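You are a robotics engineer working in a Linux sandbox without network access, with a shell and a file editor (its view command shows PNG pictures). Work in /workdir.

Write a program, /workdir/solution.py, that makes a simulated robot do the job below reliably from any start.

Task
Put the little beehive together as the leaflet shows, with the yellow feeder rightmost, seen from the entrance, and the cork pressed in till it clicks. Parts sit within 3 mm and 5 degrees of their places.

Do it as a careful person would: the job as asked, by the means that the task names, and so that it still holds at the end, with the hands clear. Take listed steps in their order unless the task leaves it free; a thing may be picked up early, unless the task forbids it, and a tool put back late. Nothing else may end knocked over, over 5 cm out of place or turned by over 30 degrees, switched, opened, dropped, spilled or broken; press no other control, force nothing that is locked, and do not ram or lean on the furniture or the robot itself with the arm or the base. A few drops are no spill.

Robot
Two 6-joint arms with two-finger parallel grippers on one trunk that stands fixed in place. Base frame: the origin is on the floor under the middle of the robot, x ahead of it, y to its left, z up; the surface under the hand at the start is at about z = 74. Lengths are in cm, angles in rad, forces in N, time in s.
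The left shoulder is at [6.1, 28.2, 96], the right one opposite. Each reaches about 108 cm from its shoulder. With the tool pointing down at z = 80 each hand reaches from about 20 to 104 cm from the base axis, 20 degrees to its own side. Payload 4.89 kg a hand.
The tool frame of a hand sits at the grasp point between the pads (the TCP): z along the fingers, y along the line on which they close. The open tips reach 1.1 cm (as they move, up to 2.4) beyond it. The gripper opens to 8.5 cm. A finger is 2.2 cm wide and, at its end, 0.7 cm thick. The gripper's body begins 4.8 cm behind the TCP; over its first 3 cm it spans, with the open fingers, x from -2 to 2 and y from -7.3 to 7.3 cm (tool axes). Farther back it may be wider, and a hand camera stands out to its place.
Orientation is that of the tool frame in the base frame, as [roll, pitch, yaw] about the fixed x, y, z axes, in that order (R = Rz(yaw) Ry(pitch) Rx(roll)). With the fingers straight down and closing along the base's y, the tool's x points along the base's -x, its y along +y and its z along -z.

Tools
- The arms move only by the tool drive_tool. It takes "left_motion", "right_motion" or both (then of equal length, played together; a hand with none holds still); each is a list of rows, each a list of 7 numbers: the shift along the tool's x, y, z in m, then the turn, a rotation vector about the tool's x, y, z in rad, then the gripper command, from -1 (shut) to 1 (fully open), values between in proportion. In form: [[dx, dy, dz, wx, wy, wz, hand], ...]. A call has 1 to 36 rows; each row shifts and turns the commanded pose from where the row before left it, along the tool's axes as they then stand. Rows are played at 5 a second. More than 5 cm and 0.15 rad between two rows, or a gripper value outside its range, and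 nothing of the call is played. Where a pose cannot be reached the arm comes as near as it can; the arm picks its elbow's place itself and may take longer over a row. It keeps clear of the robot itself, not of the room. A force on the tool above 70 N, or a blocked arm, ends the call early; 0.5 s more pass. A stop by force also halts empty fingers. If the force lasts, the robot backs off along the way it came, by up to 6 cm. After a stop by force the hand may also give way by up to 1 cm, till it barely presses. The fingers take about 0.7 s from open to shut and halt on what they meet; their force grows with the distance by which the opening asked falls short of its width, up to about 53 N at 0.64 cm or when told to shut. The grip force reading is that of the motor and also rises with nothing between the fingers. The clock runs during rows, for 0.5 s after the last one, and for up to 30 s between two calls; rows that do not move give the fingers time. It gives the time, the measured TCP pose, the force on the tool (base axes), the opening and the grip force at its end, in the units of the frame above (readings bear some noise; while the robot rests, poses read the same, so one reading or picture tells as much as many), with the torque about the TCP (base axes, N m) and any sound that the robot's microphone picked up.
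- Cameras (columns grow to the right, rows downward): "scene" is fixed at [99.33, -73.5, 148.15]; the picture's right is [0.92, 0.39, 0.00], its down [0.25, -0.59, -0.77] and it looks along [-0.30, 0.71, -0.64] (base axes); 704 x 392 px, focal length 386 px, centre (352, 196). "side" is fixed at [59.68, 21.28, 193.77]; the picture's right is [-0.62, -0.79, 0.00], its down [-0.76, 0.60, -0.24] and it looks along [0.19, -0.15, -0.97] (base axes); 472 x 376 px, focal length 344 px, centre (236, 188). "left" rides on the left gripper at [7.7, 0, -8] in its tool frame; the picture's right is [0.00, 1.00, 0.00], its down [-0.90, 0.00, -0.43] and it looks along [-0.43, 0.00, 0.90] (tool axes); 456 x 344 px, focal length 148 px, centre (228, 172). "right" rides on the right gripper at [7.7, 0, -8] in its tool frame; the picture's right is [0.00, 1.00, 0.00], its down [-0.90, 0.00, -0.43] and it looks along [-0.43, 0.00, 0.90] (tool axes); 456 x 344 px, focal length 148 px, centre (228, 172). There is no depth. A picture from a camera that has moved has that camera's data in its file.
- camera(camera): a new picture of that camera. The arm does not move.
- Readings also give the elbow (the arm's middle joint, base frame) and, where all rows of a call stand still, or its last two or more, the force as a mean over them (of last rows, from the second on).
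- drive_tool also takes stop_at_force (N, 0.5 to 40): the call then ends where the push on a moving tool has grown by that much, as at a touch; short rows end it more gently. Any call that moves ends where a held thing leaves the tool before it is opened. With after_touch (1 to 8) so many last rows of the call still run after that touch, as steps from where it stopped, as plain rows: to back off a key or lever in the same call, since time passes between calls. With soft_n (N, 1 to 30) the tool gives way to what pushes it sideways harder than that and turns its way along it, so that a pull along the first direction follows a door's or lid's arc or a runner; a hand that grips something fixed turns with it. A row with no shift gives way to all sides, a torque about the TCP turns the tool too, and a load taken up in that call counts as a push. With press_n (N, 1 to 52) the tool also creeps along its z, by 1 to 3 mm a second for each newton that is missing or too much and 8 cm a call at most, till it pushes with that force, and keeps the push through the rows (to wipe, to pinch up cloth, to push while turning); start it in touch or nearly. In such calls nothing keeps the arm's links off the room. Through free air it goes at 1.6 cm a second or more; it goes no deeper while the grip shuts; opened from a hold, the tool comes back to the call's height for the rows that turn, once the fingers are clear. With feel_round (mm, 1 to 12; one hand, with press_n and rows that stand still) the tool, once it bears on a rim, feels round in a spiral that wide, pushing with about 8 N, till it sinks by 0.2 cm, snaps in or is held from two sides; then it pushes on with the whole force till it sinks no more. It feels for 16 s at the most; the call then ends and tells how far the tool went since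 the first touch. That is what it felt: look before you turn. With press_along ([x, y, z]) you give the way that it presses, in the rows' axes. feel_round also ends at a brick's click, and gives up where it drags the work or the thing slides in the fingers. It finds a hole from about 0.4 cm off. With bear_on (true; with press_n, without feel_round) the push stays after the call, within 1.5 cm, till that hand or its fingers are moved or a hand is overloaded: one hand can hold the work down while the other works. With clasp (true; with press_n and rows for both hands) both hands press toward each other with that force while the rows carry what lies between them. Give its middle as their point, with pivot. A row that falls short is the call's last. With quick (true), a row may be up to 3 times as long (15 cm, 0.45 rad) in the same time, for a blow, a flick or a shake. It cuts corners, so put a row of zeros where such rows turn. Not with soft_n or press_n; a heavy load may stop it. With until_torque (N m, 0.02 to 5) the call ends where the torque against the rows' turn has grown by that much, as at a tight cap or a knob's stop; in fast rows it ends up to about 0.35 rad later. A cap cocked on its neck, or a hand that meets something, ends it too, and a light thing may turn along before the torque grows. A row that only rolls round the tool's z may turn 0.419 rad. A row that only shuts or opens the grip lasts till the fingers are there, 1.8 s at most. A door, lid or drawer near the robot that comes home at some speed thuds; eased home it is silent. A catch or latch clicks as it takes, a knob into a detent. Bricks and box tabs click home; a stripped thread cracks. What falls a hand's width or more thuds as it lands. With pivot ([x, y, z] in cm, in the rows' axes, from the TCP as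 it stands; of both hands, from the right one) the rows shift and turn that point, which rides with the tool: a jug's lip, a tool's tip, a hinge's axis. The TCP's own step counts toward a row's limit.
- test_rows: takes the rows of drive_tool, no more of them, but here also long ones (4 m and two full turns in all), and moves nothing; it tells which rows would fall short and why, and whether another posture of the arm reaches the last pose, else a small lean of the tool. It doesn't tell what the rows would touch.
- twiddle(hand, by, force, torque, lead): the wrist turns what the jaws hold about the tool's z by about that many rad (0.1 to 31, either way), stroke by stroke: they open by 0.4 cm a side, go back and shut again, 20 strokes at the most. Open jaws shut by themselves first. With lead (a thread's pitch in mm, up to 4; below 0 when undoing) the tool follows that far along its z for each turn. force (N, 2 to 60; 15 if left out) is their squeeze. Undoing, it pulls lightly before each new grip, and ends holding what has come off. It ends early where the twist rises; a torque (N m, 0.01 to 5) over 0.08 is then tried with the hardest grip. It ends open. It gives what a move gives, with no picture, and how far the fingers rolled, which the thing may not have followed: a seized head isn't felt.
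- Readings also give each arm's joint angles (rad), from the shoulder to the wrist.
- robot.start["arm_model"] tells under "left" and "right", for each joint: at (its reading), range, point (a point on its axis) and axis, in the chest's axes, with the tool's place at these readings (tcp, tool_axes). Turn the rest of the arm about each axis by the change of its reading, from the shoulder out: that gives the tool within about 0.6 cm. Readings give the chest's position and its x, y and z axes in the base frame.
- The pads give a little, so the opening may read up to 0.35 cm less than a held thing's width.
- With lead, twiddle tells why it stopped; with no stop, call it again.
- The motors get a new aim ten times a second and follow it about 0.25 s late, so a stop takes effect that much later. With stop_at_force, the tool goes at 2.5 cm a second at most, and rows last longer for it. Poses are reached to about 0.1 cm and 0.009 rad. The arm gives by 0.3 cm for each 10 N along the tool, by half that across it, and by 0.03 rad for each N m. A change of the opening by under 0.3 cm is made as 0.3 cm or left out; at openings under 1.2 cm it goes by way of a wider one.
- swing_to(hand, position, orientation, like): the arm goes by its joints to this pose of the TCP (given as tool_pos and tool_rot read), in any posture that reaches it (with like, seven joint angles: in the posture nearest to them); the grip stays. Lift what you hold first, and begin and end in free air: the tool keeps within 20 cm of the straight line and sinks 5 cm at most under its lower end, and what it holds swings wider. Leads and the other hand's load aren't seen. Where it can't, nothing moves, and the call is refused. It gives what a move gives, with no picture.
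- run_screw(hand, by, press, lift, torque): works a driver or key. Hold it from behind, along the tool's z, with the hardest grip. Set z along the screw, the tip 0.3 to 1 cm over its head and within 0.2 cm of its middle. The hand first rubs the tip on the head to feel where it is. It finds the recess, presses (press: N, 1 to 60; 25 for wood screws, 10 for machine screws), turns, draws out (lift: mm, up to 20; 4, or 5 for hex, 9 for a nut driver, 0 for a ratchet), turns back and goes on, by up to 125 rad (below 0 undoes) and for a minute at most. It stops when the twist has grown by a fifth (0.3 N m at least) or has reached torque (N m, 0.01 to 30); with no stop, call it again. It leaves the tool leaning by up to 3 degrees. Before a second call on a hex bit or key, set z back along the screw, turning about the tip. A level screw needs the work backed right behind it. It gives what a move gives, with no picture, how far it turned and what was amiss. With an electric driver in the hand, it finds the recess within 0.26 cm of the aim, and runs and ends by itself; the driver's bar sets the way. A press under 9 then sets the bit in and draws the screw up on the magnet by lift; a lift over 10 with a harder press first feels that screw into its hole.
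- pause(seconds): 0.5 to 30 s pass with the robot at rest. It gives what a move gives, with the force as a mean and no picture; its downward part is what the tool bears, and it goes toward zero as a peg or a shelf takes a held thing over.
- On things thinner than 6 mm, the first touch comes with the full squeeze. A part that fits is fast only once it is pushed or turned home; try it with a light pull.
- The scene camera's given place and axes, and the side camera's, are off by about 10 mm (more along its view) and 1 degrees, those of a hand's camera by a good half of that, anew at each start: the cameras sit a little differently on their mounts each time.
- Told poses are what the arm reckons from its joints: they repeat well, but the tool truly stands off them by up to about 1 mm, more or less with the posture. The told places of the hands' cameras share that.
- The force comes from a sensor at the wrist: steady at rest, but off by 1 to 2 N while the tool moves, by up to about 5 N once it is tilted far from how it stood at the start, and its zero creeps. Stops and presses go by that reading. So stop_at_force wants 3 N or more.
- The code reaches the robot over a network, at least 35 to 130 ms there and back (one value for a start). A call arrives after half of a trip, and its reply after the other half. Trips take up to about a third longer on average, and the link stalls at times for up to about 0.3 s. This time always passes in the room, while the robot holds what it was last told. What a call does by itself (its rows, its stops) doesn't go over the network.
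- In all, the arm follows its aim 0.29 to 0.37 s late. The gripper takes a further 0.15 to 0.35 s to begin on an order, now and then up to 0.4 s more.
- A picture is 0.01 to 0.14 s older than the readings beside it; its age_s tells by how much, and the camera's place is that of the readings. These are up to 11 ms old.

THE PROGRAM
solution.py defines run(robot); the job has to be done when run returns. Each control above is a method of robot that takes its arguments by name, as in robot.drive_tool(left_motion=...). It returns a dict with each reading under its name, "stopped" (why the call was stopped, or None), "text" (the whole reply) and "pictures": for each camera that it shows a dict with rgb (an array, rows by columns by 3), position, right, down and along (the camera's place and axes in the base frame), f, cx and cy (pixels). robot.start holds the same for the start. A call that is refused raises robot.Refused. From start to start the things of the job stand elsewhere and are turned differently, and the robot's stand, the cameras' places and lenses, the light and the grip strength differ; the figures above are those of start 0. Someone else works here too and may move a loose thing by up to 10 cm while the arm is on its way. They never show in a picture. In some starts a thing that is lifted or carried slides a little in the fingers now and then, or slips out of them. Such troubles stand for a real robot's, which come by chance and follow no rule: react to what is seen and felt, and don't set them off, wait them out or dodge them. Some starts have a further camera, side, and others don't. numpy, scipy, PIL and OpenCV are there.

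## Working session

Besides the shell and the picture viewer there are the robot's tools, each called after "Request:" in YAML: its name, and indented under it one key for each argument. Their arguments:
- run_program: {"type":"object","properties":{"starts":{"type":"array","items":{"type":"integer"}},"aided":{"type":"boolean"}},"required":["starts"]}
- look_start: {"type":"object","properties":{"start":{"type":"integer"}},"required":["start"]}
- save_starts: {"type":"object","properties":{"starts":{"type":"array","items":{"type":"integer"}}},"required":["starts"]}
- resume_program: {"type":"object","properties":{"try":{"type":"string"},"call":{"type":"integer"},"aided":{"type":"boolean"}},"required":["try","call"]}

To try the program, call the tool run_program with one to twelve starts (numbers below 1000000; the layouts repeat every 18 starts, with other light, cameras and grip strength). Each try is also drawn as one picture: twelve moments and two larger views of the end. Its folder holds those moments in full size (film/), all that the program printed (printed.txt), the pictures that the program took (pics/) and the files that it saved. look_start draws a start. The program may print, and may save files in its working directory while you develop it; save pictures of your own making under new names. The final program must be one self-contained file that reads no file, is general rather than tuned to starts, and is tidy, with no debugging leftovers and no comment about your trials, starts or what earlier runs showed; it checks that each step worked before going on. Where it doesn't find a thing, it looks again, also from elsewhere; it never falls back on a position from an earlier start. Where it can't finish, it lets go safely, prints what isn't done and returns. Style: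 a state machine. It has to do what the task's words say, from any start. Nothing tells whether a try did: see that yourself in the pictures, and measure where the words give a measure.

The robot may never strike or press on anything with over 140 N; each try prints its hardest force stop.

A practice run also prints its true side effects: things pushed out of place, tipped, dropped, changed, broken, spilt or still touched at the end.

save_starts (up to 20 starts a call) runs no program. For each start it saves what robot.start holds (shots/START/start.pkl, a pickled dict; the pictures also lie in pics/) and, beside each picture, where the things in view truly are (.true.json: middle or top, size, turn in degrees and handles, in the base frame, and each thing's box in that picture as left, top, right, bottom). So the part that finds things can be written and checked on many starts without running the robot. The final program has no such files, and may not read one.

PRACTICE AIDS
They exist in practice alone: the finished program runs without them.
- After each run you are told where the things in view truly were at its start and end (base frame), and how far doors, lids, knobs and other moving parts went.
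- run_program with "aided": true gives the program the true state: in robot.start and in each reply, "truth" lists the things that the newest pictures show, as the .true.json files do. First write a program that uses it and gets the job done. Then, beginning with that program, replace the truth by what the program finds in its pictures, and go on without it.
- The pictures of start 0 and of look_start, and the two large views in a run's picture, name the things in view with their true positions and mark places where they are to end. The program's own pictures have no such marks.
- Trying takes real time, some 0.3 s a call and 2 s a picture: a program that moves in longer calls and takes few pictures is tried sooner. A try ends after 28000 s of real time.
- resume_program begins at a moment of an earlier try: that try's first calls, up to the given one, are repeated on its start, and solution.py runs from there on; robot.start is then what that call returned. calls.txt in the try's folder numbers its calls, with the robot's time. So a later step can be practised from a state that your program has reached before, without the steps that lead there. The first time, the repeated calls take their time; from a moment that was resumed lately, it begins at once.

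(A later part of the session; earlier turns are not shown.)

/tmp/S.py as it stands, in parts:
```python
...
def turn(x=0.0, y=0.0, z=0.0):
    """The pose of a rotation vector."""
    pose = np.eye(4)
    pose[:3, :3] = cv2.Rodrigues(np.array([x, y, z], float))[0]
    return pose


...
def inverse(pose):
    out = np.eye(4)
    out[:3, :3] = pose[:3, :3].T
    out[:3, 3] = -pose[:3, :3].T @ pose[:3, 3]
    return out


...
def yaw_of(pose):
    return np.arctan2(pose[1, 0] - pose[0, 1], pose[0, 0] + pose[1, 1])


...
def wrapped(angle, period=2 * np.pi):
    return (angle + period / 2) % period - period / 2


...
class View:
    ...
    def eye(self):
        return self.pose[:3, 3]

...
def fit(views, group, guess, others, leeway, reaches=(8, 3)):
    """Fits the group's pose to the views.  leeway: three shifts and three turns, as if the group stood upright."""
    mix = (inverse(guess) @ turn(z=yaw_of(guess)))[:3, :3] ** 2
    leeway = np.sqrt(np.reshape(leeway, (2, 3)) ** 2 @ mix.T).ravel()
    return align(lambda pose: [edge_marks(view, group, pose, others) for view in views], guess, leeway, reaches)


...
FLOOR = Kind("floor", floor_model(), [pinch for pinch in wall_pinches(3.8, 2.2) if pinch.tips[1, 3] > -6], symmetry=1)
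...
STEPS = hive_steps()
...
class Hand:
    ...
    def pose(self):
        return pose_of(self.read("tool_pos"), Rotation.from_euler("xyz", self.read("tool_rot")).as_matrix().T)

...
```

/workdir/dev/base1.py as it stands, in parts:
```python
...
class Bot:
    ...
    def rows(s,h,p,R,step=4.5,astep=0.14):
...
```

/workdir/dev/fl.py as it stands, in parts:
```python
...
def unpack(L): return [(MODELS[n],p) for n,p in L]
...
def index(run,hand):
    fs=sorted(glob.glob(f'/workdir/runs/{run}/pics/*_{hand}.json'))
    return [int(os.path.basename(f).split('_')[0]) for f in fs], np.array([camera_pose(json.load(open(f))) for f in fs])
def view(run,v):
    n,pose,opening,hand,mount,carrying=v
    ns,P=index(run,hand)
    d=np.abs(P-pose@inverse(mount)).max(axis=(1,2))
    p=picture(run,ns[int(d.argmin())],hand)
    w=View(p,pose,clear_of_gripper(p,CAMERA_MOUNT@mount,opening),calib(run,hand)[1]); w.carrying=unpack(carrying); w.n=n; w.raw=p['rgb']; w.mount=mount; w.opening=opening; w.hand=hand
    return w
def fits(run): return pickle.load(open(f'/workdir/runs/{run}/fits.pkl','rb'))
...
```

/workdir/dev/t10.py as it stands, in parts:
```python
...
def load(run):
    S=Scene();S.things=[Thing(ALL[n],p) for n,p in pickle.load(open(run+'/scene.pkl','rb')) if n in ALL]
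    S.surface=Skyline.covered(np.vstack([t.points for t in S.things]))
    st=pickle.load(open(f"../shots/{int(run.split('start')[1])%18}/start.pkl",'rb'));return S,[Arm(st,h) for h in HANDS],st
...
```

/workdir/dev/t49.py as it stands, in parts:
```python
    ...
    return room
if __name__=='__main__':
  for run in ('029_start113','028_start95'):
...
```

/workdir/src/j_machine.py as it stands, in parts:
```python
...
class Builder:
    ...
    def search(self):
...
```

```bash
cd /workdir && cat src/d_view.py; cat dev/fl.py; cat dev/debug.py
```

```text
# ------------------------------------------------------------------------------------- pictures

class View:
    """A picture with its camera's pose and the pixels that the gripper doesn't cover."""

    def __init__(self, picture, pose, clear=None, gain=1.0):
        self.image = cv2.GaussianBlur(np.asarray(picture["rgb"], np.float32), (0, 0), 0.6)
        self.pose = pose
        self.focal = picture["f"]
        self.centre = np.array([picture["cx"], picture["cy"]]) - 0.5
        self.clear = np.ones(self.image.shape[:2], np.uint8) if clear is None else clear
        self.paints = COLOURS * gain    # as they look to this camera, in this light
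        self.carrying = []              # the (model, pose) of what the hand held

    @property
    def eye(self):
        return self.pose[:3, 3]

    def project(self, points):
        local = (points - self.eye) @ self.pose[:3, :3]
        return np.where(local[..., 2:] > 0.5, self.focal * local[..., :2] / np.maximum(local[..., 2:], 0.5)
                        + self.centre, -1e4)

    def rays(self, pixels):
        flat = (pixels - self.centre) / self.focal
        return unit(np.c_[flat, np.ones(len(flat))]) @ self.pose[:3, :3].T

    def sees(self, pixels):
        rows, columns = self.clear.shape
        u, v = np.moveaxis(np.rint(pixels).astype(int), -1, 0)
        inside = (u >= 2) & (u < columns - 2) & (v >= 2) & (v < rows - 2)
        return inside & (self.clear[np.clip(v, 0, rows - 1), np.clip(u, 0, columns - 1)] > 0)

    def lit(self, paints, normals):
        """How faces of these paints look: brightest when they look up, and the feeder's plastic then glares."""
        up = np.maximum(np.asarray(normals)[..., 2:], 0)
        glare = GLARE * np.expand_dims(paints == PAINT["ochre"], -1) * up ** 4
        return np.minimum(self.paints[paints] * (0.55 + 0.45 * up) + glare, 255)

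    def colours(self, pixels):
        """The colours at a two-dimensional array of pixels."""
        return cv2.remap(self.image, pixels.astype(np.float32), None, cv2.INTER_CUBIC, borderMode=cv2.BORDER_REPLICATE)


def camera_pose(picture):
    return pose_of(picture["position"], [picture["right"], picture["down"], picture["along"]])


def clear_of_gripper(picture, mount, opening):
    """The mask of the pixels that the hand's own gripper leaves free."""
    view = View(picture, mount)
    covered = np.zeros_like(view.clear)
    for solid in finger_solids(opening) + PALM:
        pixels = view.project(solid)
        pixels = pixels[pixels[:, 0] > -1e4].astype(np.int32)
        cv2.fillConvexPoly(covered, cv2.convexHull(pixels), 1)
    return 1 - cv2.dilate(covered, cv2.getStructuringElement(cv2.MORPH_ELLIPSE, (7, 7)))


def weighted_chroma(change):
    """A change of log colour, with its hue part stressed: shadows alter that part least."""
    return 2.0 * change - change.mean(axis=-1, keepdims=True)


@dataclasses.dataclass
class Marks:
    """Points on a model's visible edges, and where the picture has fitting edges across them."""
    view: View
    points: np.ndarray      # in the fitted frame
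    pixels: np.ndarray
    normals: np.ndarray
    weights: np.ndarray
    contrast: np.ndarray    # the expected change of colour along the normal; zero where unknown
    offsets: np.ndarray = None
    strengths: np.ndarray = None

    def search(self, reach):
        """Finds up to four edges within so many pixels of each mark."""
        steps = np.arange(-reach - 1.5, reach + 1.6, 0.5)
        line = self.pixels[:, None] + steps[:, None] * self.normals[:, None]
        along = (self.normals @ [[0, 1], [-1, 0]])[:, None]
        colours = sum(self.view.colours(line + side * along) for side in (-1, 0, 1)) / 3
        level = colours[:, np.abs(steps) <= 4].mean(axis=1, keepdims=True)
        level = 0.6 * level + 0.4 * level.mean(axis=2, keepdims=True) + 8
        change = weighted_chroma((colours[:, 3:] - colours[:, :-3]) / level)
        known = self.contrast.any(axis=1)[:, None]
        score = np.where(known, np.einsum("nsc,nc->ns", change, self.contrast), np.linalg.norm(change, axis=2))
        before, here, after = score[:, :-2], score[:, 1:-1], score[:, 2:]
        peak = (here > before) & (here >= after) & (here > 0.03) & self.view.sees(line[:, 2:-3])
        offsets = steps[2:-3] + 0.25 + 0.25 * (after - before) / np.maximum(2 * here - before - after, 1e-6)
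        strengths = np.where(peak, here ** 2 / (here ** 2 + 0.11 ** 2), 0)
        best = np.argsort(-strengths, axis=1)[:, :4]
        self.offsets = np.take_along_axis(np.where(peak, offsets, 0), best, axis=1)
        self.strengths = np.take_along_axis(strengths, best, axis=1)
        return self

    def moves(self, pose):
        """How far each mark lies along its normal when the model is at this pose."""
        return ((self.view.project(carried(pose, self.points)) - self.pixels) * self.normals).sum(axis=1)

    def slopes(self, pose):
        """The change of moves with small shifts and turns in the model's own axes."""
        base = self.moves(pose)
        return np.stack([(self.moves(pose @ nudge(1e-3 * axis)) - base) / 1e-3 for axis in np.eye(6)], axis=1)


def nudge(six):
    return shift(*six[:3]) @ turn(*six[3:])


def edge_marks(view, group, pose, others):
    """Marks the edges that a group of (model, place) pairs ought to show at this pose among the others."""
    things = [(model, pose @ place) for model, place in group] + others + view.carrying
    own = np.vstack([carried(place, model.points) for model, place in group])
    directions = np.vstack([model.directions @ (pose @ place)[:3, :3].T for model, place in group])
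    points = carried(pose, own)
    pixels = view.project(points)
    kept = np.flatnonzero(view.sees(pixels))
    sight = points[kept] - view.eye
    kept = kept[cast(things, view.eye, unit(sight))[0] > np.linalg.norm(sight, axis=1) - 0.03]
    pixels = pixels[kept]
    run = (view.project(points[kept] + 0.01 * directions[kept]) - pixels) * 30
    normals = unit(run) @ [[0, 1], [-1, 0]]
    beside = pixels + np.array([-1.7, -0.45, 0.45, 1.7])[:, None, None] * normals
    _, paint, facing, _ = cast(things, view.eye, view.rays(beside.reshape(-1, 2)))
    paint, facing = paint.reshape(4, -1), facing.reshape(4, -1, 3)
    shade = np.log(view.lit(paint, facing))
    contrast = weighted_chroma(shade[2] - shade[1])
    size = np.linalg.norm(contrast, axis=1)
    unknown = (paint[1:3] == PAINT["unknown"]).any(axis=0)
    alone = (np.abs(shade[0] - shade[1]).max(axis=1) < 0.15) & (np.abs(shade[3] - shade[2]).max(axis=1) < 0.15)
    weights = (np.minimum(np.linalg.norm(run, axis=1), 4) * np.where(alone, 1, 0.35)
               * np.where(unknown, 0.6, np.clip(2 * size - 0.4, 0, 1)))
    good = weights > 0.1
    return Marks(view, own[kept][good], pixels[good], normals[good], weights[good],
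                 (unit(contrast) * ~unknown[:, None])[good])


@dataclasses.dataclass
class Fit:
    pose: np.ndarray
    match: float = 0.0      # the share of the expected edges that the pictures show
    extent: float = 0.0     # about how many pixels long those edges are


def agreement(offsets, strengths, moves, width):
    return strengths * np.exp(-0.5 * ((offsets - moves[..., None]) / width) ** 2)


def balanced(weights, slopes):
    """Shares in which the short edges that fix one way across the table count as much as the long ones."""
    grip = weights[:, None] * np.abs(slopes[:, :2])
    shares = (grip / (grip.sum(axis=0) + 0.1 * grip.sum())).sum(axis=1) + 1e-9
    return shares / shares.sum()


def best_jump(marks, pose, leeway, reach):
    """The nudge within the leeway that lays most marks on edges, by a narrowing random search."""
    slopes = np.vstack([m.slopes(pose) for m in marks])
    offsets, strengths, weights = (np.concatenate([getattr(m, name) for m in marks])
                                   for name in ("offsets", "strengths", "weights"))
    chance = np.random.default_rng(0)
    some = chance.choice(len(weights), 200, p=balanced(weights, slopes))
    steps = np.arange(-reach - 2, reach + 2.1, 0.25)
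    span = np.minimum(leeway, reach / (np.sqrt((slopes[some] ** 2).mean(axis=0)) + 1e-6))
    best = np.zeros((1, 6))
    for count, share in ((2500, 1), (1200, 0.3), (800, 0.1)):
        table = agreement(offsets[some], strengths[some], steps[:, None], 0.8 + share * reach / 8).max(axis=2)
        tries = np.vstack([best, best[chance.integers(len(best), size=count)]
                           + share * span * chance.uniform(-1, 1, (count, 6))])
        rows = np.clip(np.rint((tries @ slopes[some].T - steps[0]) * 4).astype(int), 0, len(steps) - 1)
        score = table[rows, np.arange(len(some))].mean(axis=1) - 0.01 * ((tries / (leeway + 1e-9)) ** 2).sum(axis=1)
        best = tries[np.argsort(-score)[:12]]
    return best[0]


def settle(marks, pose, prior, leeway):
    """Robust least squares of the marks on their edges, held toward the prior pose."""
    offsets, strengths, weights = (np.concatenate([getattr(m, name) for m in marks])
                                   for name in ("offsets", "strengths", "weights"))
    slopes = np.vstack([m.slopes(pose) for m in marks])
    stiffness = np.diag(1 / (leeway + 1e-5) ** 2)
    for width in (1.3, 1.0, 0.8, 0.6, 0.6, 0.6):
        moves = np.concatenate([m.moves(pose) for m in marks])
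        agree = agreement(offsets, strengths, moves, width)
        misses = offsets[np.arange(len(moves)), agree.argmax(axis=1)] - moves
        trust = weights * agree.max(axis=1) / 2
        away = inverse(prior) @ pose
        normal = slopes.T @ (trust[:, None] * slopes) + stiffness
        pull = slopes.T @ (trust * misses) - stiffness @ np.r_[away[:3, 3], rotation_vector(away)]
        pose = pose @ nudge(np.linalg.solve(normal, pull))
    return Fit(pose, balanced(weights, slopes) @ agreement(offsets, strengths, moves, 0.9).max(axis=1), weights.sum())


def align(mark, guess, leeway, reaches):
    """Lays the marks that mark(pose) gives on the pictures' edges, searching ever fewer pixels round them."""
    leeway = np.array(leeway, float)
    result = Fit(guess)
    for reach in reaches:
        marks = [m.search(reach) for m in mark(result.pose) if len(m.points)]
        if sum(len(m.points) for m in marks) < 8:
            return Fit(guess)
        jump = best_jump(marks, result.pose, leeway, reach) if reach > 3 else np.zeros(6)
        result = settle(marks, result.pose @ nudge(jump), guess, leeway)
    return result


def fit(views, group, guess, others, leeway, reaches=(8, 3)):
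    """Fits the group's pose to the views.  leeway: three shifts and three turns, as if the group stood upright."""
    mix = (inverse(guess) @ turn(z=yaw_of(guess)))[:3, :3] ** 2
    leeway = np.sqrt(np.reshape(leeway, (2, 3)) ** 2 @ mix.T).ravel()
    return align(lambda pose: [edge_marks(view, group, pose, others) for view in views], guess, leeway, reaches)


def track(views, group, guess, others, tight, *wider):
    """A fit within the tight leeway, unless one of the wider (leeway, margin) matches better by its margin."""
    options = [(fit(views, group, guess, others, tight, (3, 2)), 0)]
    options += [(fit(views, group, guess, others, leeway, (12, 5, 2)), margin) for leeway, margin in wider]
    return max(options, key=lambda each: each[0].match - each[1])[0]


def mount_error(pictures):
    """How a hand's camera sits off its told place, from the outline of the open gripper in its pictures."""
    view = View(dict(pictures[0], rgb=np.mean([picture["rgb"] for picture in pictures], axis=0)), np.eye(4))
    lines = carried(inverse(CAMERA_MOUNT), np.vstack([FINGER_OUTLINE, FINGER_OUTLINE[:, ::-1] * [1, -1, 1]]))
    runs = np.repeat(lines[:, 1] - lines[:, 0], 8, axis=0)
    points = np.repeat(lines[:, 0], 8, axis=0) + runs * np.tile(np.arange(0.5, 8) / 8, len(lines))[:, None]

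    def mark(pose):
        pixels = view.project(carried(pose, points))
        normals = unit(view.project(carried(pose, points + 0.01 * runs)) - pixels) @ [[0, 1], [-1, 0]]
        seen = view.sees(pixels + [0, 3])
        return [Marks(view, points[seen], pixels[seen], normals[seen], np.full(seen.sum(), 4.0),
                      unit(np.ones_like(points[seen])))]

    guesses = [align(mark, shift(*offset), (1, 1, 1, 0.012, 0.012, 0.012), (16, 6, 3))
               for offset in itertools.product((-0.8, 0, 0.8), (-0.8, 0, 0.8), (-1.5, -0.75, 0, 0.75, 1.5))]
    best = max(guesses, key=lambda guess: guess.match)
    found = align(mark, shift(*best.pose[:3, 3]), (1, 1, 1, 0.02, 0.02, 0.02), (8, 4, 2, 2))
    return inverse(found.pose), found.match
"""load fits of a debug run"""
import sys, pickle, json, glob, numpy as np, cv2
sys.path.insert(0,'/workdir')
import importlib.util, os
os.system('cd /workdir && cat src/[a-z]_*.py > /tmp/S.py')
sys.path.insert(0,'/tmp')
import S
from S import *
from PIL import Image
np.set_printoptions(precision=2, suppress=True, linewidth=200)
KINDS={k.name:k for k in INVENTORY}
MODELS={k.name:k.model for k in INVENTORY}; MODELS['table']=TABLE[0]
NAMES = {'hive floor':FLOOR,'entrance block':BLOCK,'deep hive box':DEEP_BOX,'deep frame':DEEP_FRAME,'frame feeder':FEEDER,'queen excluder':EXCLUDER,'shallow hive box':SHALLOW_BOX,'shallow frame':SHALLOW_FRAME,'inner cover':COVER,'cork bung':CORK,'hive roof':ROOF}
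def unpack(L): return [(MODELS[n],p) for n,p in L]
def picture(run,n,hand):
    f=f'/workdir/runs/{run}/pics/{n:03d}_{hand}'
    d=json.load(open(f+'.json')); d['rgb']=np.array(Image.open(f+'.png').convert('RGB')); return d
@functools.cache
def index(run,hand):
    fs=sorted(glob.glob(f'/workdir/runs/{run}/pics/*_{hand}.json'))
    return [int(os.path.basename(f).split('_')[0]) for f in fs], np.array([camera_pose(json.load(open(f))) for f in fs])
def view(run,v):
    n,pose,opening,hand,mount,carrying=v
    ns,P=index(run,hand)
    d=np.abs(P-pose@inverse(mount)).max(axis=(1,2))
    p=picture(run,ns[int(d.argmin())],hand)
    w=View(p,pose,clear_of_gripper(p,CAMERA_MOUNT@mount,opening),calib(run,hand)[1]); w.carrying=unpack(carrying); w.n=n; w.raw=p['rgb']; w.mount=mount; w.opening=opening; w.hand=hand
    return w
def fits(run): return pickle.load(open(f'/workdir/runs/{run}/fits.pkl','rb'))
def six(T): return np.r_[T[:3, 3], np.degrees(rotation_vector(T))]
def truth_of(kind,pose,truth):
    c = carried(pose, kind.model.middle)
    T = [t for t in truth or [] if NAMES.get(t['name']) is kind]
    return min(T, key=lambda t: np.linalg.norm(t['centre'] - c)) if T else None
def true_pose(kind,pose,truth):
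    t=truth_of(kind,pose,truth)
    yaw=yaw_of(pose)+wrapped(np.radians(t['yaw'])-yaw_of(pose),np.pi)
    return upright(*t['centre'],yaw)@shift(*-kind.model.middle)
def draw(v,sets,others,scale=4,pad=25,box=None):
    """sets: list of (group,pose,colour)"""
    im=cv2.resize(v.raw,None,fx=scale,fy=scale,interpolation=cv2.INTER_CUBIC); P=[]
    for group,pose,col in sets:
        m=edge_marks(v,group,pose,others)
        for p,w in zip(m.pixels,m.weights):
            q=((p+0.5)*scale-0.5); cv2.circle(im,(int(q[0]*16),int(q[1]*16)),16,col,-1,cv2.LINE_AA,4)
        P.append(m.pixels)
    P=np.vstack(P)
    a=np.maximum(P.min(0)-pad,0).astype(int)*scale; b=(P.max(0)+pad).astype(int)*scale
    if box: a=np.array(box[:2])*scale; b=np.array(box[2:])*scale
    return im[a[1]:b[1],a[0]:b[0]]
def side(ims,f):
    H=max(i.shape[0] for i in ims)
    Image.fromarray(np.hstack([np.pad(i,((0,H-i.shape[0]),(0,4),(0,0))) for i in ims])).save(f)
@functools.cache
def calib(run,hand):
    f=f'/workdir/runs/{run}/calib_{hand}.pkl'
    ns,_=index(run,hand); ns=[n for n in ns if n>0][:5]
    pics=[picture(run,n,hand) for n in ns]
    if not os.path.exists(f): pickle.dump(mount_error(pics)[0],open(f,'wb'))
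    m=pickle.load(open(f,'rb'))
    return m,light_gain([View(p,camera_pose(p)@m,clear_of_gripper(p,CAMERA_MOUNT@m,8.5)) for p in pics]),pics
def survey_views(run):
    views=[]
    for hand in HANDS:
        m,g,pics=calib(run,hand)
        for p in pics:
            v=View(p,camera_pose(p)@m,clear_of_gripper(p,CAMERA_MOUNT@m,8.5),g); v.raw=p['rgb']; views.append(v)
    return views
def survey_things(run):
    import re
    T=[]
    for l in open(f'/workdir/runs/{run}/trace.txt'):
        if l.startswith(('CHOOSE','SEARCH')): break
        m=re.match(r'   ([a-z ]+) \[(.*)\]',l)
        if m:
            v=np.array(m[2].split(),float); T.append(Thing(KINDS[m[1]],shift(*v[:3])@turn(*np.radians(v[3:]))))
    return T
def start_truth(run):
    s=int(run.split('start')[1])
    T=json.load(open(glob.glob(f'/workdir/shots/{s%18}/pics/*scene*.true.json')[0]))
    return T if isinstance(T,list) else T.get('things',T)
def holds(run):
    """sequences of look_holding fits, one list per grasp: (kind, pinch, lean, [fit...], hive errs)"""
    import re
    F=fits(run); by={}
    for f in F: by.setdefault(f['n'],[]).append(f)
    seqs=[]; n=0
    for l in open(f'/workdir/runs/{run}/trace.txt'):
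        m=re.search(r'#(\d+)',l)
        if m: n=int(m[1])
        m=re.match(r'== (.*) at .* lean (\d+) .*Pinch\(x=([-\d.]+), y=([-\d.]+), bottom=([\d.]+), heading=(?:np.float64\()?([\d.]+)',l)
        if m: cur=dict(kind=KINDS[m[1]],lean=int(m[2]),pinch=[float(m[k]) for k in (3,4,5,6)],looks=[]); seqs.append(cur)
        if l.startswith('      hold'): cur['looks'].append(dict(f=by[n][0],hive=None,n=n))
        if l.startswith('      hive') and cur['looks'] and cur['looks'][-1]['n']==n and 'err' in l:
            cur['looks'][-1]['hive']=np.array(re.search(r'err \[(.*?)\]',l)[1].split(),float)
    return [s for s in seqs if s['looks']]


# ================= DEBUG
import pickle as _pk, time as _tm
np.set_printoptions(precision=2, suppress=True, linewidth=200)
_STATE = [None, None]; _SEARCH = [dict(n=0, things=[], last=None, views=[])]; _DROPPED = []; _RNG = []; _LOG = []; _TRUTH = [None]; _N = [0]; _T0 = _tm.time(); _F = []
_NAMES = {'hive floor':FLOOR,'entrance block':BLOCK,'deep hive box':DEEP_BOX,'deep frame':DEEP_FRAME,'frame feeder':FEEDER,'queen excluder':EXCLUDER,'shallow hive box':SHALLOW_BOX,'shallow frame':SHALLOW_FRAME,'inner cover':COVER,'cork bung':CORK,'hive roof':ROOF}
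def _say(*a):
    if not _F: _F.append(open('trace.txt', 'w'))
    print(*a, file=_F[0], flush=True)
def _six(T): return np.r_[T[:3, 3], np.degrees(rotation_vector(T))]
def _err(kind, pose):
    c = carried(pose, kind.model.middle)
    T = [t for t in _TRUTH[0] or [] if _NAMES.get(t['name']) is kind]
    if not T: return ''
    t = min(T, key=lambda t: np.linalg.norm(t['centre'] - c))
    return f"err {c - t['centre']} yaw {np.degrees(wrapped(yaw_of(pose) - np.radians(t['yaw']), np.pi)):.1f} tilt {np.degrees(tilt_of(pose)):.1f}/{t['tilt']}"
_DROP = {}; _LOW = []; _Z = [0]
_GO = [None, 0]
def _drop(robot, kw):
    name, b = _STATE
    if not _DROP or name not in ('grasp', 'carry', 'seat') or not b.hand.held or b.attempts > 1: return None
    if not _RNG: _RNG.append(np.random.default_rng(int(robot.start['pictures']['scene']['rgb'].sum())))
    if _GO[0] is not b.plan:
        far = np.linalg.norm((b.goal - b.plan.thing.pose)[:2, 3]) + 2 * max(b.goal[2, 3] - 74, 0) + 12
        _GO[:] = b.plan, _RNG[0].uniform(3, min(far, 65)) if _RNG[0].random() < _DROP.get(b.hand.held.kind, 0) and b.hand.held not in _DROPPED else 1e9
    key = b.hand.name + '_motion'; rows = kw[key]; L = np.cumsum(100 * np.linalg.norm(np.array(rows)[:, :3], axis=1))
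    if L[-1] < _GO[1]: _GO[1] -= L[-1]; return None
    _DROPPED.append(b.hand.held); k = min(int(np.argmax(L >= _GO[1])) + 1, 33); _GO[1] = 1e9
    r = robot.drive_tool(**{**kw, key: rows[:k] + [[0] * 6 + [2 * (b.plan.pinch.width + 1.0) / 8.5 - 1]] * 3})
    print(f'#{_N[0]} DROP', b.hand.held.kind.name, 'in', name, 'at', r[b.hand.name + '_tool_pos'])
    _N[0] += 1
    return robot.drive_tool(**{key: [[0] * 6 + [-1]] * 4})
class _Spy:
    def __init__(s, robot): s.r = robot; s.start = robot.start; s.Refused = robot.Refused
    def __getattr__(s, name):
        def call(**kw):
            r = (name == 'drive_tool' and _drop(s.r, kw)) or getattr(s.r, name)(**kw); _N[0] += 1
            if name == 'camera': _TRUTH[0] = r.get('truth'); return r
            for h in HANDS:
                if h + '_motion' in kw:
                    extra = [l for l in r['text'].split('\n') if not l.startswith(('left_', 'right_', 'chest', 'time_s', 'left joints', 'right joints', 'truth'))]
                    extra = [l.replace('the force on the tool changed by as much as was asked; the commanded pose now lies on the row\'s line, as far along as the tool got', 'TOUCH') for l in extra]
                    _say(f"    #{_N[0]} t{r['time_s']:.0f} {h[0]} rows {len(kw[h + '_motion'])}", {k: v for k, v in kw.items() if 'motion' not in k} or '', r[h + '_tool_pos'], 'w', r[h + '_width'], 'g', r[h + '_grasp_force'], 'F', r[h + '_wrist_force'], 'T', r[h + '_torque'], *extra)
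            return r
        return call
_fit = fit
def fit(views, group, guess, others, leeway, reaches=(8, 3)):
    f = _fit(views, group, guess, others, leeway, reaches)
    if reaches != (8, 3):
        _say(f"      fit #{_N[0]} n{len(views)} match {f.match:.2f} {reaches[0]} moved {_six(inverse(guess) @ f.pose)}")
        names = {id(k.model): k.name for k in INVENTORY}; names[id(TABLE[0])] = 'table'
        pack = lambda L: [(names[id(m)], p) for m, p in L]
        _LOG.append(dict(n=_N[0], views=[(v.n, v.pose, v.opening, v.hand, v.mount, pack(v.carrying)) for v in views], group=pack(group), guess=guess, others=pack(others), leeway=leeway, reaches=reaches, pose=f.pose, match=f.match, truth=_TRUTH[0]))
    return f
_slipped = slipped
def slipped(view, thing, pads, others, canted):
    p = _slipped(view, thing, pads, others, canted); names = {id(k.model): k.name for k in INVENTORY}; names[id(TABLE[0])] = 'table'
    pack = lambda L: [(names[id(m)], p) for m, p in L]
    _say(f"      fit #{_N[0]} in hand moved {_six(inverse(thing.pose) @ p)}")
    for g, r in ((thing.pose, (3, 2)), (raised(thing.pose, -0.5), (12, 5, 2))):
        _LOG.append(dict(n=_N[0], views=[(v.n, v.pose, v.opening, v.hand, v.mount, []) for v in [view]], group=pack([(thing.kind.model, np.eye(4))]), guess=g, others=pack(others), leeway=None, reaches=r, pose=p, match=0, truth=_TRUTH[0]))
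    return p
_misfit = misfit; _M = [None]
def misfit(thing, goal):
    r = _misfit(thing, goal); _M[0] = f"aside {r[0]:.2f} proud {r[1]:.2f}"; _say('      misfit', _M[0]); return r
_view_of = Hand.view_of
def _vo(self, picture, opening):
    v = _view_of(self, picture, opening); v.n, v.opening, v.hand, v.mount = _N[0], opening, self.name, self.mount_error; return v
Hand.view_of = _vo
def _wrap(name, after=None):
    f = getattr(Builder, name)
    def g(self, *a, **k):
        if after is None: _say(f"{name.upper()} #{_N[0]} real {_tm.time() - _T0:.0f}")
        if after is None: _STATE[:] = name, self
        before = list(self.scene.things)
        if name == 'grasp': _Z[0] = self.plan.thing.pose[2, 3]
        if name in ('search', 'inspect'): _SEARCH.append(dict(n=_N[0], things=[(t.kind.name, t.pose) for t in before], last=self.scene.lost and self.scene.lost.pose, views=[]))
        try: r = f(self, *a, **k)
        except Exception as e:
            if after is None: _say('  TROUBLE', repr(e), '' if isinstance(e, Trouble) else __import__('traceback').format_exc()); print(f'#{_N[0]}', name, 'TROUBLE', repr(e)[:150])
            raise
        if after: after(self, r, *a)
        elif name == 'choose' and r is State.APPROACH:
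            p = self.plan; _say(f"== {p.thing.kind.name} at {_six(p.thing.pose)} {HANDS[p.side]} lean {np.degrees(tilt_of(p.grasp @ turn(y=np.pi))):.0f} cant {np.degrees(apart(p.grasp, p.taking)[1]):.0f} pinch {p.pinch.tips[:3, 3]} w{p.pinch.width} open {p.opening}/{p.release} cost {p.cost:.1f} -> {'DRAG' if p.dragging else 'hive' if p.place is not None else 'table'} {_six(p.goal)} attempt {self.attempts}")
            if p.dragging or p.thing.tipped: print(f'#{_N[0]}', 'drag' if p.dragging else 'turn', p.thing.kind.name, 'to', p.goal[:3, 3].round(), 'up', p.goal[2, :3].round(1), f'cost {p.cost:.0f}')
        elif name == 'check':
            _say('  CHECKED', self.plan.thing.kind.name, f"m {_LOG[-2]['match']:.2f} {_LOG[-1]['match']:.2f}", _M[0], 'OK', _err(self.plan.thing.kind, self.plan.thing.pose))
        elif name == 'search':
            new = [t for t in self.scene.things if t not in before]
            for t in new: _say('  FOUND', t.kind.name, _six(t.pose), _err(t.kind, t.pose)); print(f'#{_N[0]} found', t.kind.name, t.middle.round(1), 'up', t.pose[2, :3], _err(t.kind, t.pose))
        elif name == 'survey':
            for t in self.scene.things: _say('  ', t.kind.name, _six(t.pose))
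        _pk.dump(_LOG, open('fits.pkl', 'wb')) if name in ('finish', 'recover') else None
        return r
    setattr(Builder, name, g)
for _s in State:
    if _s is not State.DONE: _wrap(_s.name.lower())
_wrap('look_round', lambda s, r, p: (_SEARCH[-1]['views'].extend((v.n, v.pose, v.opening, v.hand, v.mount, []) for v in r), _SEARCH[-1].setdefault('truth', []).append(_TRUTH[0]), _say('      station', p), _pk.dump(_SEARCH, open('search.pkl', 'wb'))))
_wrap('locate', lambda s, r, t, v: _say('      locate', t.kind.name, r, _err(t.kind, t.pose)))
_wrap('look_holding', lambda s, r: _say('      hold', _six(s.hand.hold @ s.plan.grasp), _err(s.hand.held.kind, s.hand.held.pose)))
_wrap('locate_hive', lambda s, r, *a: _say('      hive', _six(s.scene.floor.pose), [_err(t.kind, t.pose) for t in sorted(s.scene.hive, key=lambda t: t.points[:, 2].max())][-1]))
_wrap('lower', lambda s, r, *a: _say('      lower', *a, f'-> {(s.hand.held.pose - s.goal)[2, 3]:.2f}'))
def run(robot):
    try: Builder(_Spy(robot)).run()
    finally: _pk.dump(_LOG, open('fits.pkl', 'wb'))
    print('calls', _N[0], 'real', round(_tm.time() - _T0))
```

```bash
cd /workdir/dev && export OMP_NUM_THREADS=1 OPENBLAS_NUM_THREADS=1 && cat > h7.py <<'EOF'
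"""true tier offsets over time (aided runs): at each hive look, the truth of all tiers"""
from fl import *
import re
R=pickle.load(open('/tmp/h6.pkl','rb'))
TN=['hive floor','deep hive box','queen excluder','shallow hive box','inner cover','hive roof']
out=[]
for run,a,pos,seats in R:
    F=fits(run); by={}
    for f in F: by.setdefault(f['n'],[]).append(f)
    st='';cur=None;n=0;rows=[]
    for l in open(f'/workdir/runs/{run}/trace.txt'):
        m=re.match(r'([A-Z_]+) #',l)
        if m: st=m[1]
        m=re.search(r'#(\d+)',l)
        if m: n=int(m[1])
        m=re.match(r'== (.*) at .*\] (left|right) lean (\d+).* -> (\w+)',l)
        if m: cur=m[1] if m[4]=='hive' else None
        if cur and l.startswith('      hive') and st=='CARRY': rows.append((cur,'carry',n))
        if cur and l.startswith('  CHECKED'): rows.append((cur,'check',n))
    out.append((run,rows))
    if len(sys.argv)>1 and run in sys.argv[1:]:
        for cur,st,n in rows:
            T={t['name']:t for t in by[max(k for k in by if k<=n)][-1]['truth']}
            fl=T.get('hive floor')
            if not fl: print(cur,st,n,'no floor'); continue
            aa=np.radians(fl['yaw']); o=np.array(fl['centre'][:2])+1.5*np.array([-np.sin(aa),np.cos(aa)])
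            print(f'{cur[:14]:14s} {st} {n:4d}',o,fl['yaw'],*[np.array(T[k]['centre'][:2])-o for k in TN[1:] if k in T and np.linalg.norm(np.array(T[k]['centre'][:2])-o)<1])
pickle.dump(out,open('/tmp/h7.pkl','wb'))
print([(r[0],round(max(np.linalg.norm(p) for p in r[2].values()),2)) for r in R if max(np.linalg.norm(p) for p in r[2].values())>0.29])
EOF
python3 h7.py; python3 - <<'EOF'
import pickle
F=pickle.load(open('/workdir/runs/031_start117/fits.pkl','rb'))
print(F[-1]['truth'][0])
EOF
```

```text
[('027_start86', np.float64(0.32)), ('027_start88', np.float64(0.41)), ('027_start90', np.float64(0.34)), ('027_start91', np.float64(0.4)), ('028_start101', np.float64(0.32)), ('029_start110', np.float64(0.3)), ('029_start111', np.float64(0.41))]
{'name': 'hive floor', 'centre': [81.1, -0.2, 75.9], 'size': [17.6, 17.0, 3.8], 'yaw': -93.0, 'tilt': 0, 'foot_top_z': [74.0, 77.8]}
```

```bash
cd /workdir/dev && export OMP_NUM_THREADS=1 OPENBLAS_NUM_THREADS=1 && python3 h7.py 027_start88 027_start91 029_start111 | grep -v "frame.*carry" | cut -c1-150
```

```text
entrance block carry   68 [79.9 -6. ] 90.0
entrance block check   80 [79.9 -6. ] 90.0
deep box       carry   92 [79.9 -6. ] 90.0
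deep box       check  104 [79.9 -6. ] 90.0 [ 0.  -0.1]
deep frame     check  130 [79.9 -6. ] 90.0 [ 0.  -0.1]
deep frame     check  156 [79.9 -6. ] 90.0 [ 0.  -0.1]
deep frame     check  182 [79.9 -6. ] 90.0 [ 0.  -0.1]
feeder         carry  193 [79.9 -6. ] 90.0 [ 0.  -0.1]
feeder         check  208 [79.9 -6. ] 90.0 [ 0.  -0.1]
queen excluder carry  219 [79.9 -6. ] 90.0 [ 0.  -0.1]
queen excluder check  231 [79.9 -6. ] 90.0 [ 0.  -0.1] [ 0.  -0.1]
shallow box    carry  242 [79.9 -6. ] 90.0 [ 0.  -0.1] [ 0.  -0.1]
shallow box    check  254 [79.9 -6. ] 90.0 [ 0.  -0.1] [ 0.  -0.1] [ 0.  -0.1]
shallow frame  check  280 [79.9 -6. ] 90.0 [ 0.  -0.1] [ 0.  -0.2] [ 0.  -0.3]
shallow frame  check  306 [79.9 -6. ] 90.0 [ 0.  -0.1] [ 0.  -0.2] [ 0.  -0.3]
shallow frame  check  332 [79.9 -6. ] 90.0 [ 0.  -0.1] [ 0.  -0.2] [ 0.  -0.3]
shallow frame  check  364 [79.9 -6. ] 90.0 [-0.1 -0.1] [-0.2 -0.2] [-0.3 -0.3]
inner cover    carry  375 [79.9 -6. ] 90.0 [-0.1 -0.1] [-0.2 -0.2] [-0.3 -0.3]
inner cover    check  387 [79.9 -6. ] 90.0 [-0.1 -0.1] [-0.2 -0.2] [-0.3 -0.3] [-0.2 -0.2]
cork           carry  400 [79.9 -6. ] 90.0 [-0.1 -0.1] [-0.2 -0.2] [-0.3 -0.3] [-0.2 -0.2]
cork           check  415 [79.9 -6. ] 90.0 [-0.1 -0.1] [-0.2 -0.2] [-0.3 -0.3] [-0.2 -0.2]
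roof           carry  428 [79.9 -6. ] 90.0 [-0.1 -0.1] [-0.2 -0.2] [-0.2 -0.3] [-0.1 -0.4]
roof           check  440 [79.9 -6. ] 90.0 [-0.1 -0.1] [-0.2 -0.2] [-0.2 -0.3] [-0.1 -0.4] [-0.1 -0.4]
entrance block carry   52 [76.05  0.11] 105.0
entrance block check   64 [76.05  0.11] 105.0
deep box       carry   75 [76.05  0.11] 105.0
deep box       check   87 [76.05  0.11] 105.0 [-0.15 -0.01]
deep frame     check  113 [76.05  0.01] 105.0 [-0.05 -0.11]
deep frame     check  139 [76.05  0.01] 105.0 [-0.05 -0.11]
deep frame     check  165 [76.05  0.01] 105.0 [-0.05 -0.11]
feeder         carry  176 [76.05  0.01] 105.0 [-0.05 -0.11]
feeder         check  191 [76.05  0.01] 105.0 [-0.05 -0.01]
queen excluder carry  204 [76.05  0.01] 105.0 [-0.05 -0.01]
queen excluder check  216 [76.05  0.01] 105.0 [-0.05 -0.01] [-0.05  0.09]
shallow box    carry  228 [76.05  0.01] 105.0 [-0.05 -0.01] [-0.05  0.09]
shallow box    check  240 [76.05  0.01] 105.0 [-0.05 -0.01] [-0.05  0.09] [-0.05  0.09]
shallow frame  check  267 [76.05  0.01] 105.0 [-0.05 -0.01] [-0.05  0.09] [-0.05  0.09]
shallow frame  check  303 [76.05  0.01] 105.0 [-0.05 -0.01] [-0.05  0.09] [-0.05  0.09]
shallow frame  check  334 [76.05  0.01] 105.0 [-0.05 -0.01] [-0.15  0.09] [-0.15  0.09]
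shallow frame  check  362 [76.05  0.01] 105.0 [-0.15  0.09] [-0.15  0.19] [-0.25  0.29]
inner cover    carry  373 [76.05  0.01] 105.0 [-0.15  0.09] [-0.15  0.19] [-0.25  0.29]
inner cover    check  385 [76.05  0.01] 105.0 [-0.15  0.09] [-0.15  0.19] [-0.25  0.29] [-0.25  0.19]
cork           carry  398 [76.05  0.01] 105.0 [-0.15  0.09] [-0.15  0.19] [-0.25  0.29] [-0.25  0.19]
cork           check  413 [76.05  0.01] 105.0 [-0.15  0.09] [-0.15  0.19] [-0.25  0.29] [-0.25  0.19]
roof           carry  425 [76.05  0.01] 105.0 [-0.15  0.09] [-0.25  0.19] [-0.35  0.19] [-0.25  0.19]
roof           check  437 [76.05  0.01] 105.0 [-0.15  0.09] [-0.25  0.19] [-0.35  0.19] [-0.25  0.19] [-0.25  0.19]
entrance block carry   52 [78.  0.] -90.0
entrance block check   64 [78.  0.] -90.0
deep box       carry   74 [78.  0.] -90.0
deep box       check   86 [78.  0.] -90.0 [ 0.  -0.1]
deep frame     check  112 [78.  0.] -90.0 [0.  0.1]
deep frame     check  138 [78.  0.] -90.0 [0.  0.1]
deep frame     check  164 [78.  0.] -90.0 [0.  0.1]
feeder         carry  175 [78.  0.] -90.0 [0.  0.1]
queen excluder carry  202 [78.  0.] -90.0 [0.  0.1]
queen excluder check  214 [78.  0.] -90.0 [0.  0.1] [ 0. -0.]
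shallow box    carry  224 [78.  0.] -90.0 [0.  0.1] [ 0. -0.]
shallow box    check  236 [78.  0.] -90.0 [ 0. -0.] [-0.1 -0.1] [-0.1 -0.1]
shallow frame  check  263 [78.  0.] -90.0 [ 0. -0.] [-0.1 -0.1] [-0.1 -0.1]
shallow frame  check  314 [78.  0.] -90.0 [ 0. -0.] [-0.1 -0.1] [-0.1 -0.1]
shallow frame  check  340 [78.  0.] -90.0 [ 0.  -0.1] [-0.1 -0.2] [-0.2 -0.3]
inner cover    carry  352 [78.  0.] -90.0 [ 0.  -0.1] [-0.1 -0.2] [-0.2 -0.3]
inner cover    check  364 [78.  0.] -90.0 [ 0.  -0.1] [-0.1 -0.2] [-0.2 -0.3] [-0.1 -0.2]
cork           carry  379 [78.  0.] -90.0 [ 0.  -0.1] [-0.1 -0.2] [-0.2 -0.3] [-0.1 -0.2]
cork           check  394 [78.  0.] -90.0 [ 0.  -0.1] [-0.1 -0.2] [-0.2 -0.3] [-0.1 -0.2]
roof           carry  405 [78.  0.] -90.0 [ 0.  -0.1] [-0.1 -0.2] [-0.2 -0.3] [-0.1 -0.4]
roof           check  417 [78.  0.] -90.0 [ 0.  -0.1] [-0.1 -0.2] [-0.2 -0.3] [-0.1 -0.4] [-0.2 -0.3]
[('027_start86', np.float64(0.32)), ('027_start88', np.float64(0.41)), ('027_start90', np.float64(0.34)), ('027_start91', np.float64(0.4)), ('028_star
```

```bash
cd /workdir/dev && export OMP_NUM_THREADS=1 OPENBLAS_NUM_THREADS=1
cat > h8.py <<'EOF'
"""fit the foot of the hive alone in each CARRY view"""
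from fl import *
from multiprocessing import Pool
D=pickle.load(open('/tmp/h7.pkl','rb'))
def origin(T):
    fl=[t for t in T if t['name']=='hive floor']
    if not fl: return None
    a=np.radians(fl[0]['yaw']); return np.array(fl[0]['centre'][:2])+1.5*np.array([-np.sin(a),np.cos(a)])
def one(d):
    run,rows=d; F=fits(run); out=[]
    for cur,st,n in rows:
        if st!='carry': continue
        f=[f for f in F if f['n']==n and f['leeway'] is not None]
        if not f: continue
        f=max(f,key=lambda f:f['match']-0.1*(f['reaches'][0]>3))
        v=view(run,f['views'][0]); 
        allth=[(nm,f['pose']@p) for nm,p in f['group']]
        lead=f['group'][0][0]
        k=[pl for kk,pl in STEPS if kk.name==lead]
        place=k[0] if k else np.eye(4)
        o=origin(f['truth'])
        if o is None: continue
        # floor pose with the right heading
        fl=[t for t in f['truth'] if t['name']=='hive floor'][0]
        P=f['pose']@inverse(place)
        if abs(wrapped(yaw_of(P)-np.radians(fl['yaw']),2*np.pi))>1: P=P@turn(z=np.pi)
        names=[kk.name for kk,_ in STEPS]; i=names.index(cur)
        hive=[(FLOOR,np.eye(4))]+list(STEPS[:i])
        res={}
        for tag,m in (('f',2),('fd',3)):
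            g=[(kk.model,pl) for kk,pl in hive[:m]]
            others=unpack(f['others'])+[(kk.model,P@pl) for kk,pl in hive[m:]]
            r=fit([v],g,P,others,(0.3,0.3,0.03,0.001,0.001,0.01),(5,2))
            res[tag]=(r.pose[:2,3]-o,r.match,r.extent)
        out.append(dict(cur=cur,n=n,hand=v.hand,o=o,top=P[:2,3]-o,eye=v.eye-np.r_[o,74],**res))
    return run,out
if __name__=='__main__':
    with Pool(2) as p: R=p.map(one,D)
    pickle.dump(R,open('/tmp/h8.pkl','wb'))
    for cur in dict.fromkeys(k.name for k,_ in STEPS):
        E=[e for _,out in R for e in out if e['cur']==cur]
        print(f'{cur:16s}',len(E),'top',np.std([e['top'] for e in E],0),*[f"{t} {np.mean([e[t][0] for e in E],0)} {np.std([e[t][0] for e in E],0)} m {np.median([e[t][1] for e in E]):.2f} x {np.median([e[t][2] for e in E]):.0f}" for t in ('f','fd')],'eye',np.median([np.linalg.norm(e['eye'][:2]) for e in E]).round(),np.median([e['eye'][2] for e in E]).round())
    print('floor moved',np.sort([np.linalg.norm(out[-1]['o']-out[1]['o']) for _,out in R]))
EOF
time python3 h8.py
```

```text
entrance block   36 top [0.05 0.06] f [-0.   -0.01] [0.05 0.06] m 0.88 x 2287 fd [-0.   -0.01] [0.05 0.06] m 0.88 x 2287 eye 5.0 17.0
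deep box         37 top [0.06 0.06] f [-0.02 -0.02] [0.06 0.06] m 0.83 x 1369 fd [-0.02 -0.02] [0.06 0.06] m 0.83 x 1369 eye 9.0 25.0
deep frame       108 top [0.1  0.11] f [-0.01 -0.06] [0.11 0.16] m 0.58 x 303 fd [ 0.01 -0.05] [0.1 0.1] m 0.76 x 2559 eye 8.0 35.0
feeder           38 top [0.11 0.14] f [-0.01 -0.03] [0.13 0.13] m 0.61 x 95 fd [ 0.02 -0.05] [0.11 0.13] m 0.81 x 1965 eye 11.0 35.0
queen excluder   37 top [0.1  0.12] f [0.05 0.01] [0.16 0.16] m 0.47 x 53 fd [0.03 0.  ] [0.1  0.11] m 0.83 x 1604 eye 6.0 28.0
shallow box      37 top [0.12 0.09] f [-0.01 -0.02] [0.11 0.09] m 0.63 x 6 fd [-0.01 -0.01] [0.12 0.09] m 0.66 x 170 eye 10.0 34.0
shallow frame    145 top [0.12 0.16] f [-0.02 -0.05] [0.12 0.16] m 0.00 x 0 fd [-0.03 -0.04] [0.11 0.14] m 0.45 x 63 eye 9.0 41.0
inner cover      36 top [0.14 0.18] f [-0.01 -0.07] [0.14 0.17] m 0.00 x 0 fd [-0.01 -0.06] [0.13 0.16] m 0.00 x 0 eye 9.0 38.0
cork             36 top [0.14 0.15] f [-0.02 -0.08] [0.15 0.13] m 0.55 x 56 fd [-0.   -0.06] [0.13 0.13] m 0.60 x 178 eye 10.0 40.0
roof             36 top [0.14 0.18] f [-0.03 -0.11] [0.13 0.15] m 0.51 x 25 fd [-0.04 -0.05] [0.12 0.13] m 0.63 x 135 eye 11.0 42.0
floor moved [0.   0.   0.   0.   0.   0.   0.   0.   0.   0.   0.   0.   0.   0.   0.   0.   0.   0.   0.   0.   0.   0.   0.   0.   0.   0.   0.   0.   0.   0.   0.07 0.1  0.1  0.1  0.14 0.26]
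real	0m49.106s
user	1m25.253s
sys	0m3.841s
```

```bash
cd /workdir/dev && python3 - <<'EOF'
import pickle, numpy as np
np.set_printoptions(precision=3,suppress=True)
R=dict(pickle.load(open('/tmp/h8.pkl','rb'))); H=pickle.load(open('/tmp/h6.pkl','rb'))
A=[]
for run,a,pos,seats in H:
    out=R[run]; b=[e for e in out if e['cur']=='entrance block'][-1:]; d=[e for e in out if e['cur']=='deep box'][-1:]
    if not b or not d or 'roof' not in seats or 'holds' not in seats['roof']: continue
    end=out[-1]['o']
    A.append([b[0]['top']+b[0]['o']-end,d[0]['top']+d[0]['o']-end,np.mean(seats['roof']['holds'],0)])
A=np.array(A); print(len(A))
for name,E in (('block',A[:,0]),('deep',A[:,1]),('mean',A[:,:2].mean(1))):
    X=E-A[:,2]
    print(name,E.std(0),'with roof hold',X.mean(0),X.std(0),np.sort(np.linalg.norm(X,axis=1))[-5:])
print('hold',A[:,2].mean(0),A[:,2].std(0))
EOF
grep -n "SEAT\|== roof" ../runs/027_start88/trace.txt | tail -3; grep -n "SEAT #" ../runs/031_start1*/trace.txt | awk -F: '{a[$1]=$3} END {for (k in a) print k,a[k]}' | sort; ls ../src ../dev | tr '\n' ' '; cat ../build.sh; grep -n "TIERS =\|^STEPS" -A6 ../src/e_parts.py
```

```text
36
block [0.064 0.067] with roof hold [ 0.058 -0.01 ] [0.083 0.075] [0.189 0.199 0.206 0.211 0.234]
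deep [0.071 0.058] with roof hold [ 0.044 -0.016] [0.096 0.071] [0.187 0.192 0.202 0.217 0.254]
mean [0.063 0.053] with roof hold [ 0.051 -0.013] [0.086 0.065] [0.186 0.19  0.195 0.225 0.228]
hold [-0.05  -0.004] [0.059 0.047]
879:SEAT #376 real 703
958:== roof at [ 76.81 -25.08  74.01   0.03  -0.12   5.26] right lean 10 cant 0 pinch [0.  0.  3.9] w1.8 open 3.6/3.6 cost 0.3 -> hive [ 79.71  -6.25 101.1   -0.06   0.06 -89.6 ] attempt 1
988:SEAT #429 real 801
../runs/031_start117/trace.txt SEAT #384 real 770
../runs/031_start118/trace.txt SEAT #367 real 762
../runs/031_start119/trace.txt SEAT #365 real 765
../runs/031_start120/trace.txt SEAT #430 real 895
../runs/031_start121/trace.txt SEAT #390 real 866
../runs/031_start122/trace.txt SEAT #440 real 1049
../runs/031_start123/trace.txt SEAT #432 real 1085
../runs/031_start124/trace.txt SEAT #421 real 938
../runs/031_start125/trace.txt SEAT #410 real 944
../runs/031_start126/trace.txt SEAT #387 real 789
../runs/031_start127/trace.txt SEAT #485 real 1208
../runs/031_start128/trace.txt SEAT #368 real 726
../dev: S.npy S2.npy a.png b.png ba.py base0.py base1.py bias.py c.png col.py cork.py data.py debug.py dims.pkl dims.py drift.py drop.py ed.py fl.py g0.txt g1.txt gt.py gt2.py h1.py h2.py h3.py h3b.py h4.py h5.py h6.py h7.py h8.py hs.py kin.py l1.py l2.py l3.py l4.py lib.py logs.py lows.py mk.sh overlay.py p1.py p2.py pmodels.py pv.py rect.py s1.py s2.py s3.py s4.py s5.py sheet.py sil.py sil2.py sv.py t1.py t10.py t11.py t12.py t13.py t2.py t20.py t21.py t22.py t23.py t24.py t25.py t26.py t27.py t28.py t29.py t3.py t30.py t31.py t32.py t4.py t40.py t41.py t42.py t43.py t44.py t45.py t46.py t47.py t48.py t49.py t5.py t50.py t51.py t52.py t6.py t7.py t8.py t9.py test_cork.py top.py truths.py ver.py  ../src: a_head.py b_solids.py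 c_gripper.py d_view.py e_parts.py f_search.py g_arm.py h_plan.py i_hand.py j_machine.py #!/bin/sh
# ./build.sh [final|drop]
cd /workdir; cat src/[a-z]_*.py > solution.py
[ "$1" = final ] || cat dev/debug.py >> solution.py
[ "$1" = drop ] && cat dev/drop.py >> solution.py
python3 -c "import solution" && rm -rf __pycache__ && wc -l solution.py
195:TIERS = (FLOOR, DEEP_BOX, EXCLUDER, SHALLOW_BOX, COVER, ROOF)
196-INVENTORY = {ROOF: 1, DEEP_BOX: 1, SHALLOW_BOX: 1, EXCLUDER: 1, COVER: 1, FLOOR: 1, DEEP_RACK: 1,
197-             SHALLOW_RACK: 1, DEEP_FRAME: 3, FEEDER: 1, SHALLOW_FRAME: 4, BLOCK: 1, CORK: 1}
198-
199-
200-@functools.cache
201-def rests(kind):
--
227:STEPS = hive_steps()
```

```bash
cd /workdir && sed -n '988,1015p' runs/027_start88/trace.txt | cut -c1-230; sed -n '426,436p' runs/027_start88/calls.txt
```

```text
SEAT #429 real 801
      fit #430 in hand moved [ 0. -0. -0.  0.  0.  0.]
      hold [ 0.02  0.    0.04  0.   -0.16  0.  ] err [ 0.02 -0.02  0.  ] yaw 0.3 tilt 0.2/1
      fit #430 n1 match 0.52 3 moved [ 0.04  0.    0.    0.   -0.    0.03]
      fit #430 n1 match 0.53 12 moved [ 0.27  0.01 -0.    0.   -0.    0.04]
      hive [79.76 -6.44 73.96 -0.    0.   90.36] err [-0.04 -0.03 -0.04] yaw 0.4 tilt 0.0/0
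    #431 t720 r rows 2 {'stop_at_force': 5.0} [79.32, -6.33, 110.08] w 1.78 F [-0.6, -0.4, -2.8] T [0.05, -0.09, 0.01]
    #432 t722 r rows 5 {'stop_at_force': 5.0} [79.37, -6.33, 108.63] w 1.78 F [-0.6, -0.4, -2.6] T [0.04, -0.04, 0.02]
    #433 t724 r rows 9 {'stop_at_force': 5.0} [79.32, -6.39, 107.64] w 1.78 F [-0.7, -0.7, -2.6] T [0.08, -0.08, 0.03] stopped in row 8 (right hand): TOUCH
      lower -0.5 [-0.12 -0.01] -> 0.07
      fit #434 in hand moved [ 0.  0.  0. -0. -0.  0.]
      hold [ 0.02  0.    0.04  0.   -0.16  0.  ] err [-0.02  0.01 -0.02] yaw 0.3 tilt 0.6/0
      fit #434 n1 match 0.76 3 moved [ 0.05  0.01  0.   -0.02 -0.   -0.01]
      fit #434 n1 match 0.78 12 moved [-0.48  0.01  0.   -0.01  0.   -0.  ]
      hive [79.77 -6.48 73.96  0.01  0.01 90.36] err [-0.02 -0.08 -0.04] yaw 0.4 tilt 0.0/0
    #435 t726 r rows 2  [79.34, -6.41, 107.65] w 3.64 F [-0.9, -0.4, 0.0] T [0.05, -0.13, 0.02]
    #436 t729 r rows 8 {'stop_at_force': 8} [79.28, -6.35, 110.59] w 3.64 F [-0.8, -0.7, -0.4] T [0.1, -0.11, 0.0]
CHECK #436 real 812
    #438 t730 r rows 2  [79.28, -6.33, 110.91] w 3.64 F [-0.8, -0.1, -0.7] T [0.01, -0.11, 0.0]
    #439 t731 r rows 3  [79.31, -12.36, 112.6] w 3.64 F [-0.9, -0.2, 0.0] T [0.02, -0.1, 0.02]
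      fit #440 n2 match 0.80 3 moved [-0.06 -0.04  0.08  0.1   0.08  0.03]
      fit #440 n2 match 0.80 12 moved [-0.06 -0.04  0.09  0.14  0.07  0.02]
      misfit aside 0.07 proud 0.11
  CHECKED roof m 0.80 0.80 aside 0.07 proud 0.11 OK err [-0.02 -0.08  0.01] yaw 0.4 tilt 0.0/0
CHOOSE #440 real 814
FINISH #440 real 814
    #441 t733 l rows 2  [56.07, 46.24, 107.99] w 5.0 F [0.3, 0.6, -0.6] T [-0.08, 0.07, 0.02]
    #442 t736 r rows 13  [56.03, -46.34, 108.11] w 3.64 F [-0.4, -0.2, -0.1] T [0.02, -0.05, 0.0]
426 713.2 s drive_tool
427 716.8 s drive_tool
428 716.9 s camera
429 718.9 s drive_tool
430 719.0 s camera
431 720.3 s drive_tool
432 722.0 s drive_tool
433 724.3 s drive_tool
434 724.4 s camera
435 726.4 s drive_tool
436 728.7 s drive_tool
```

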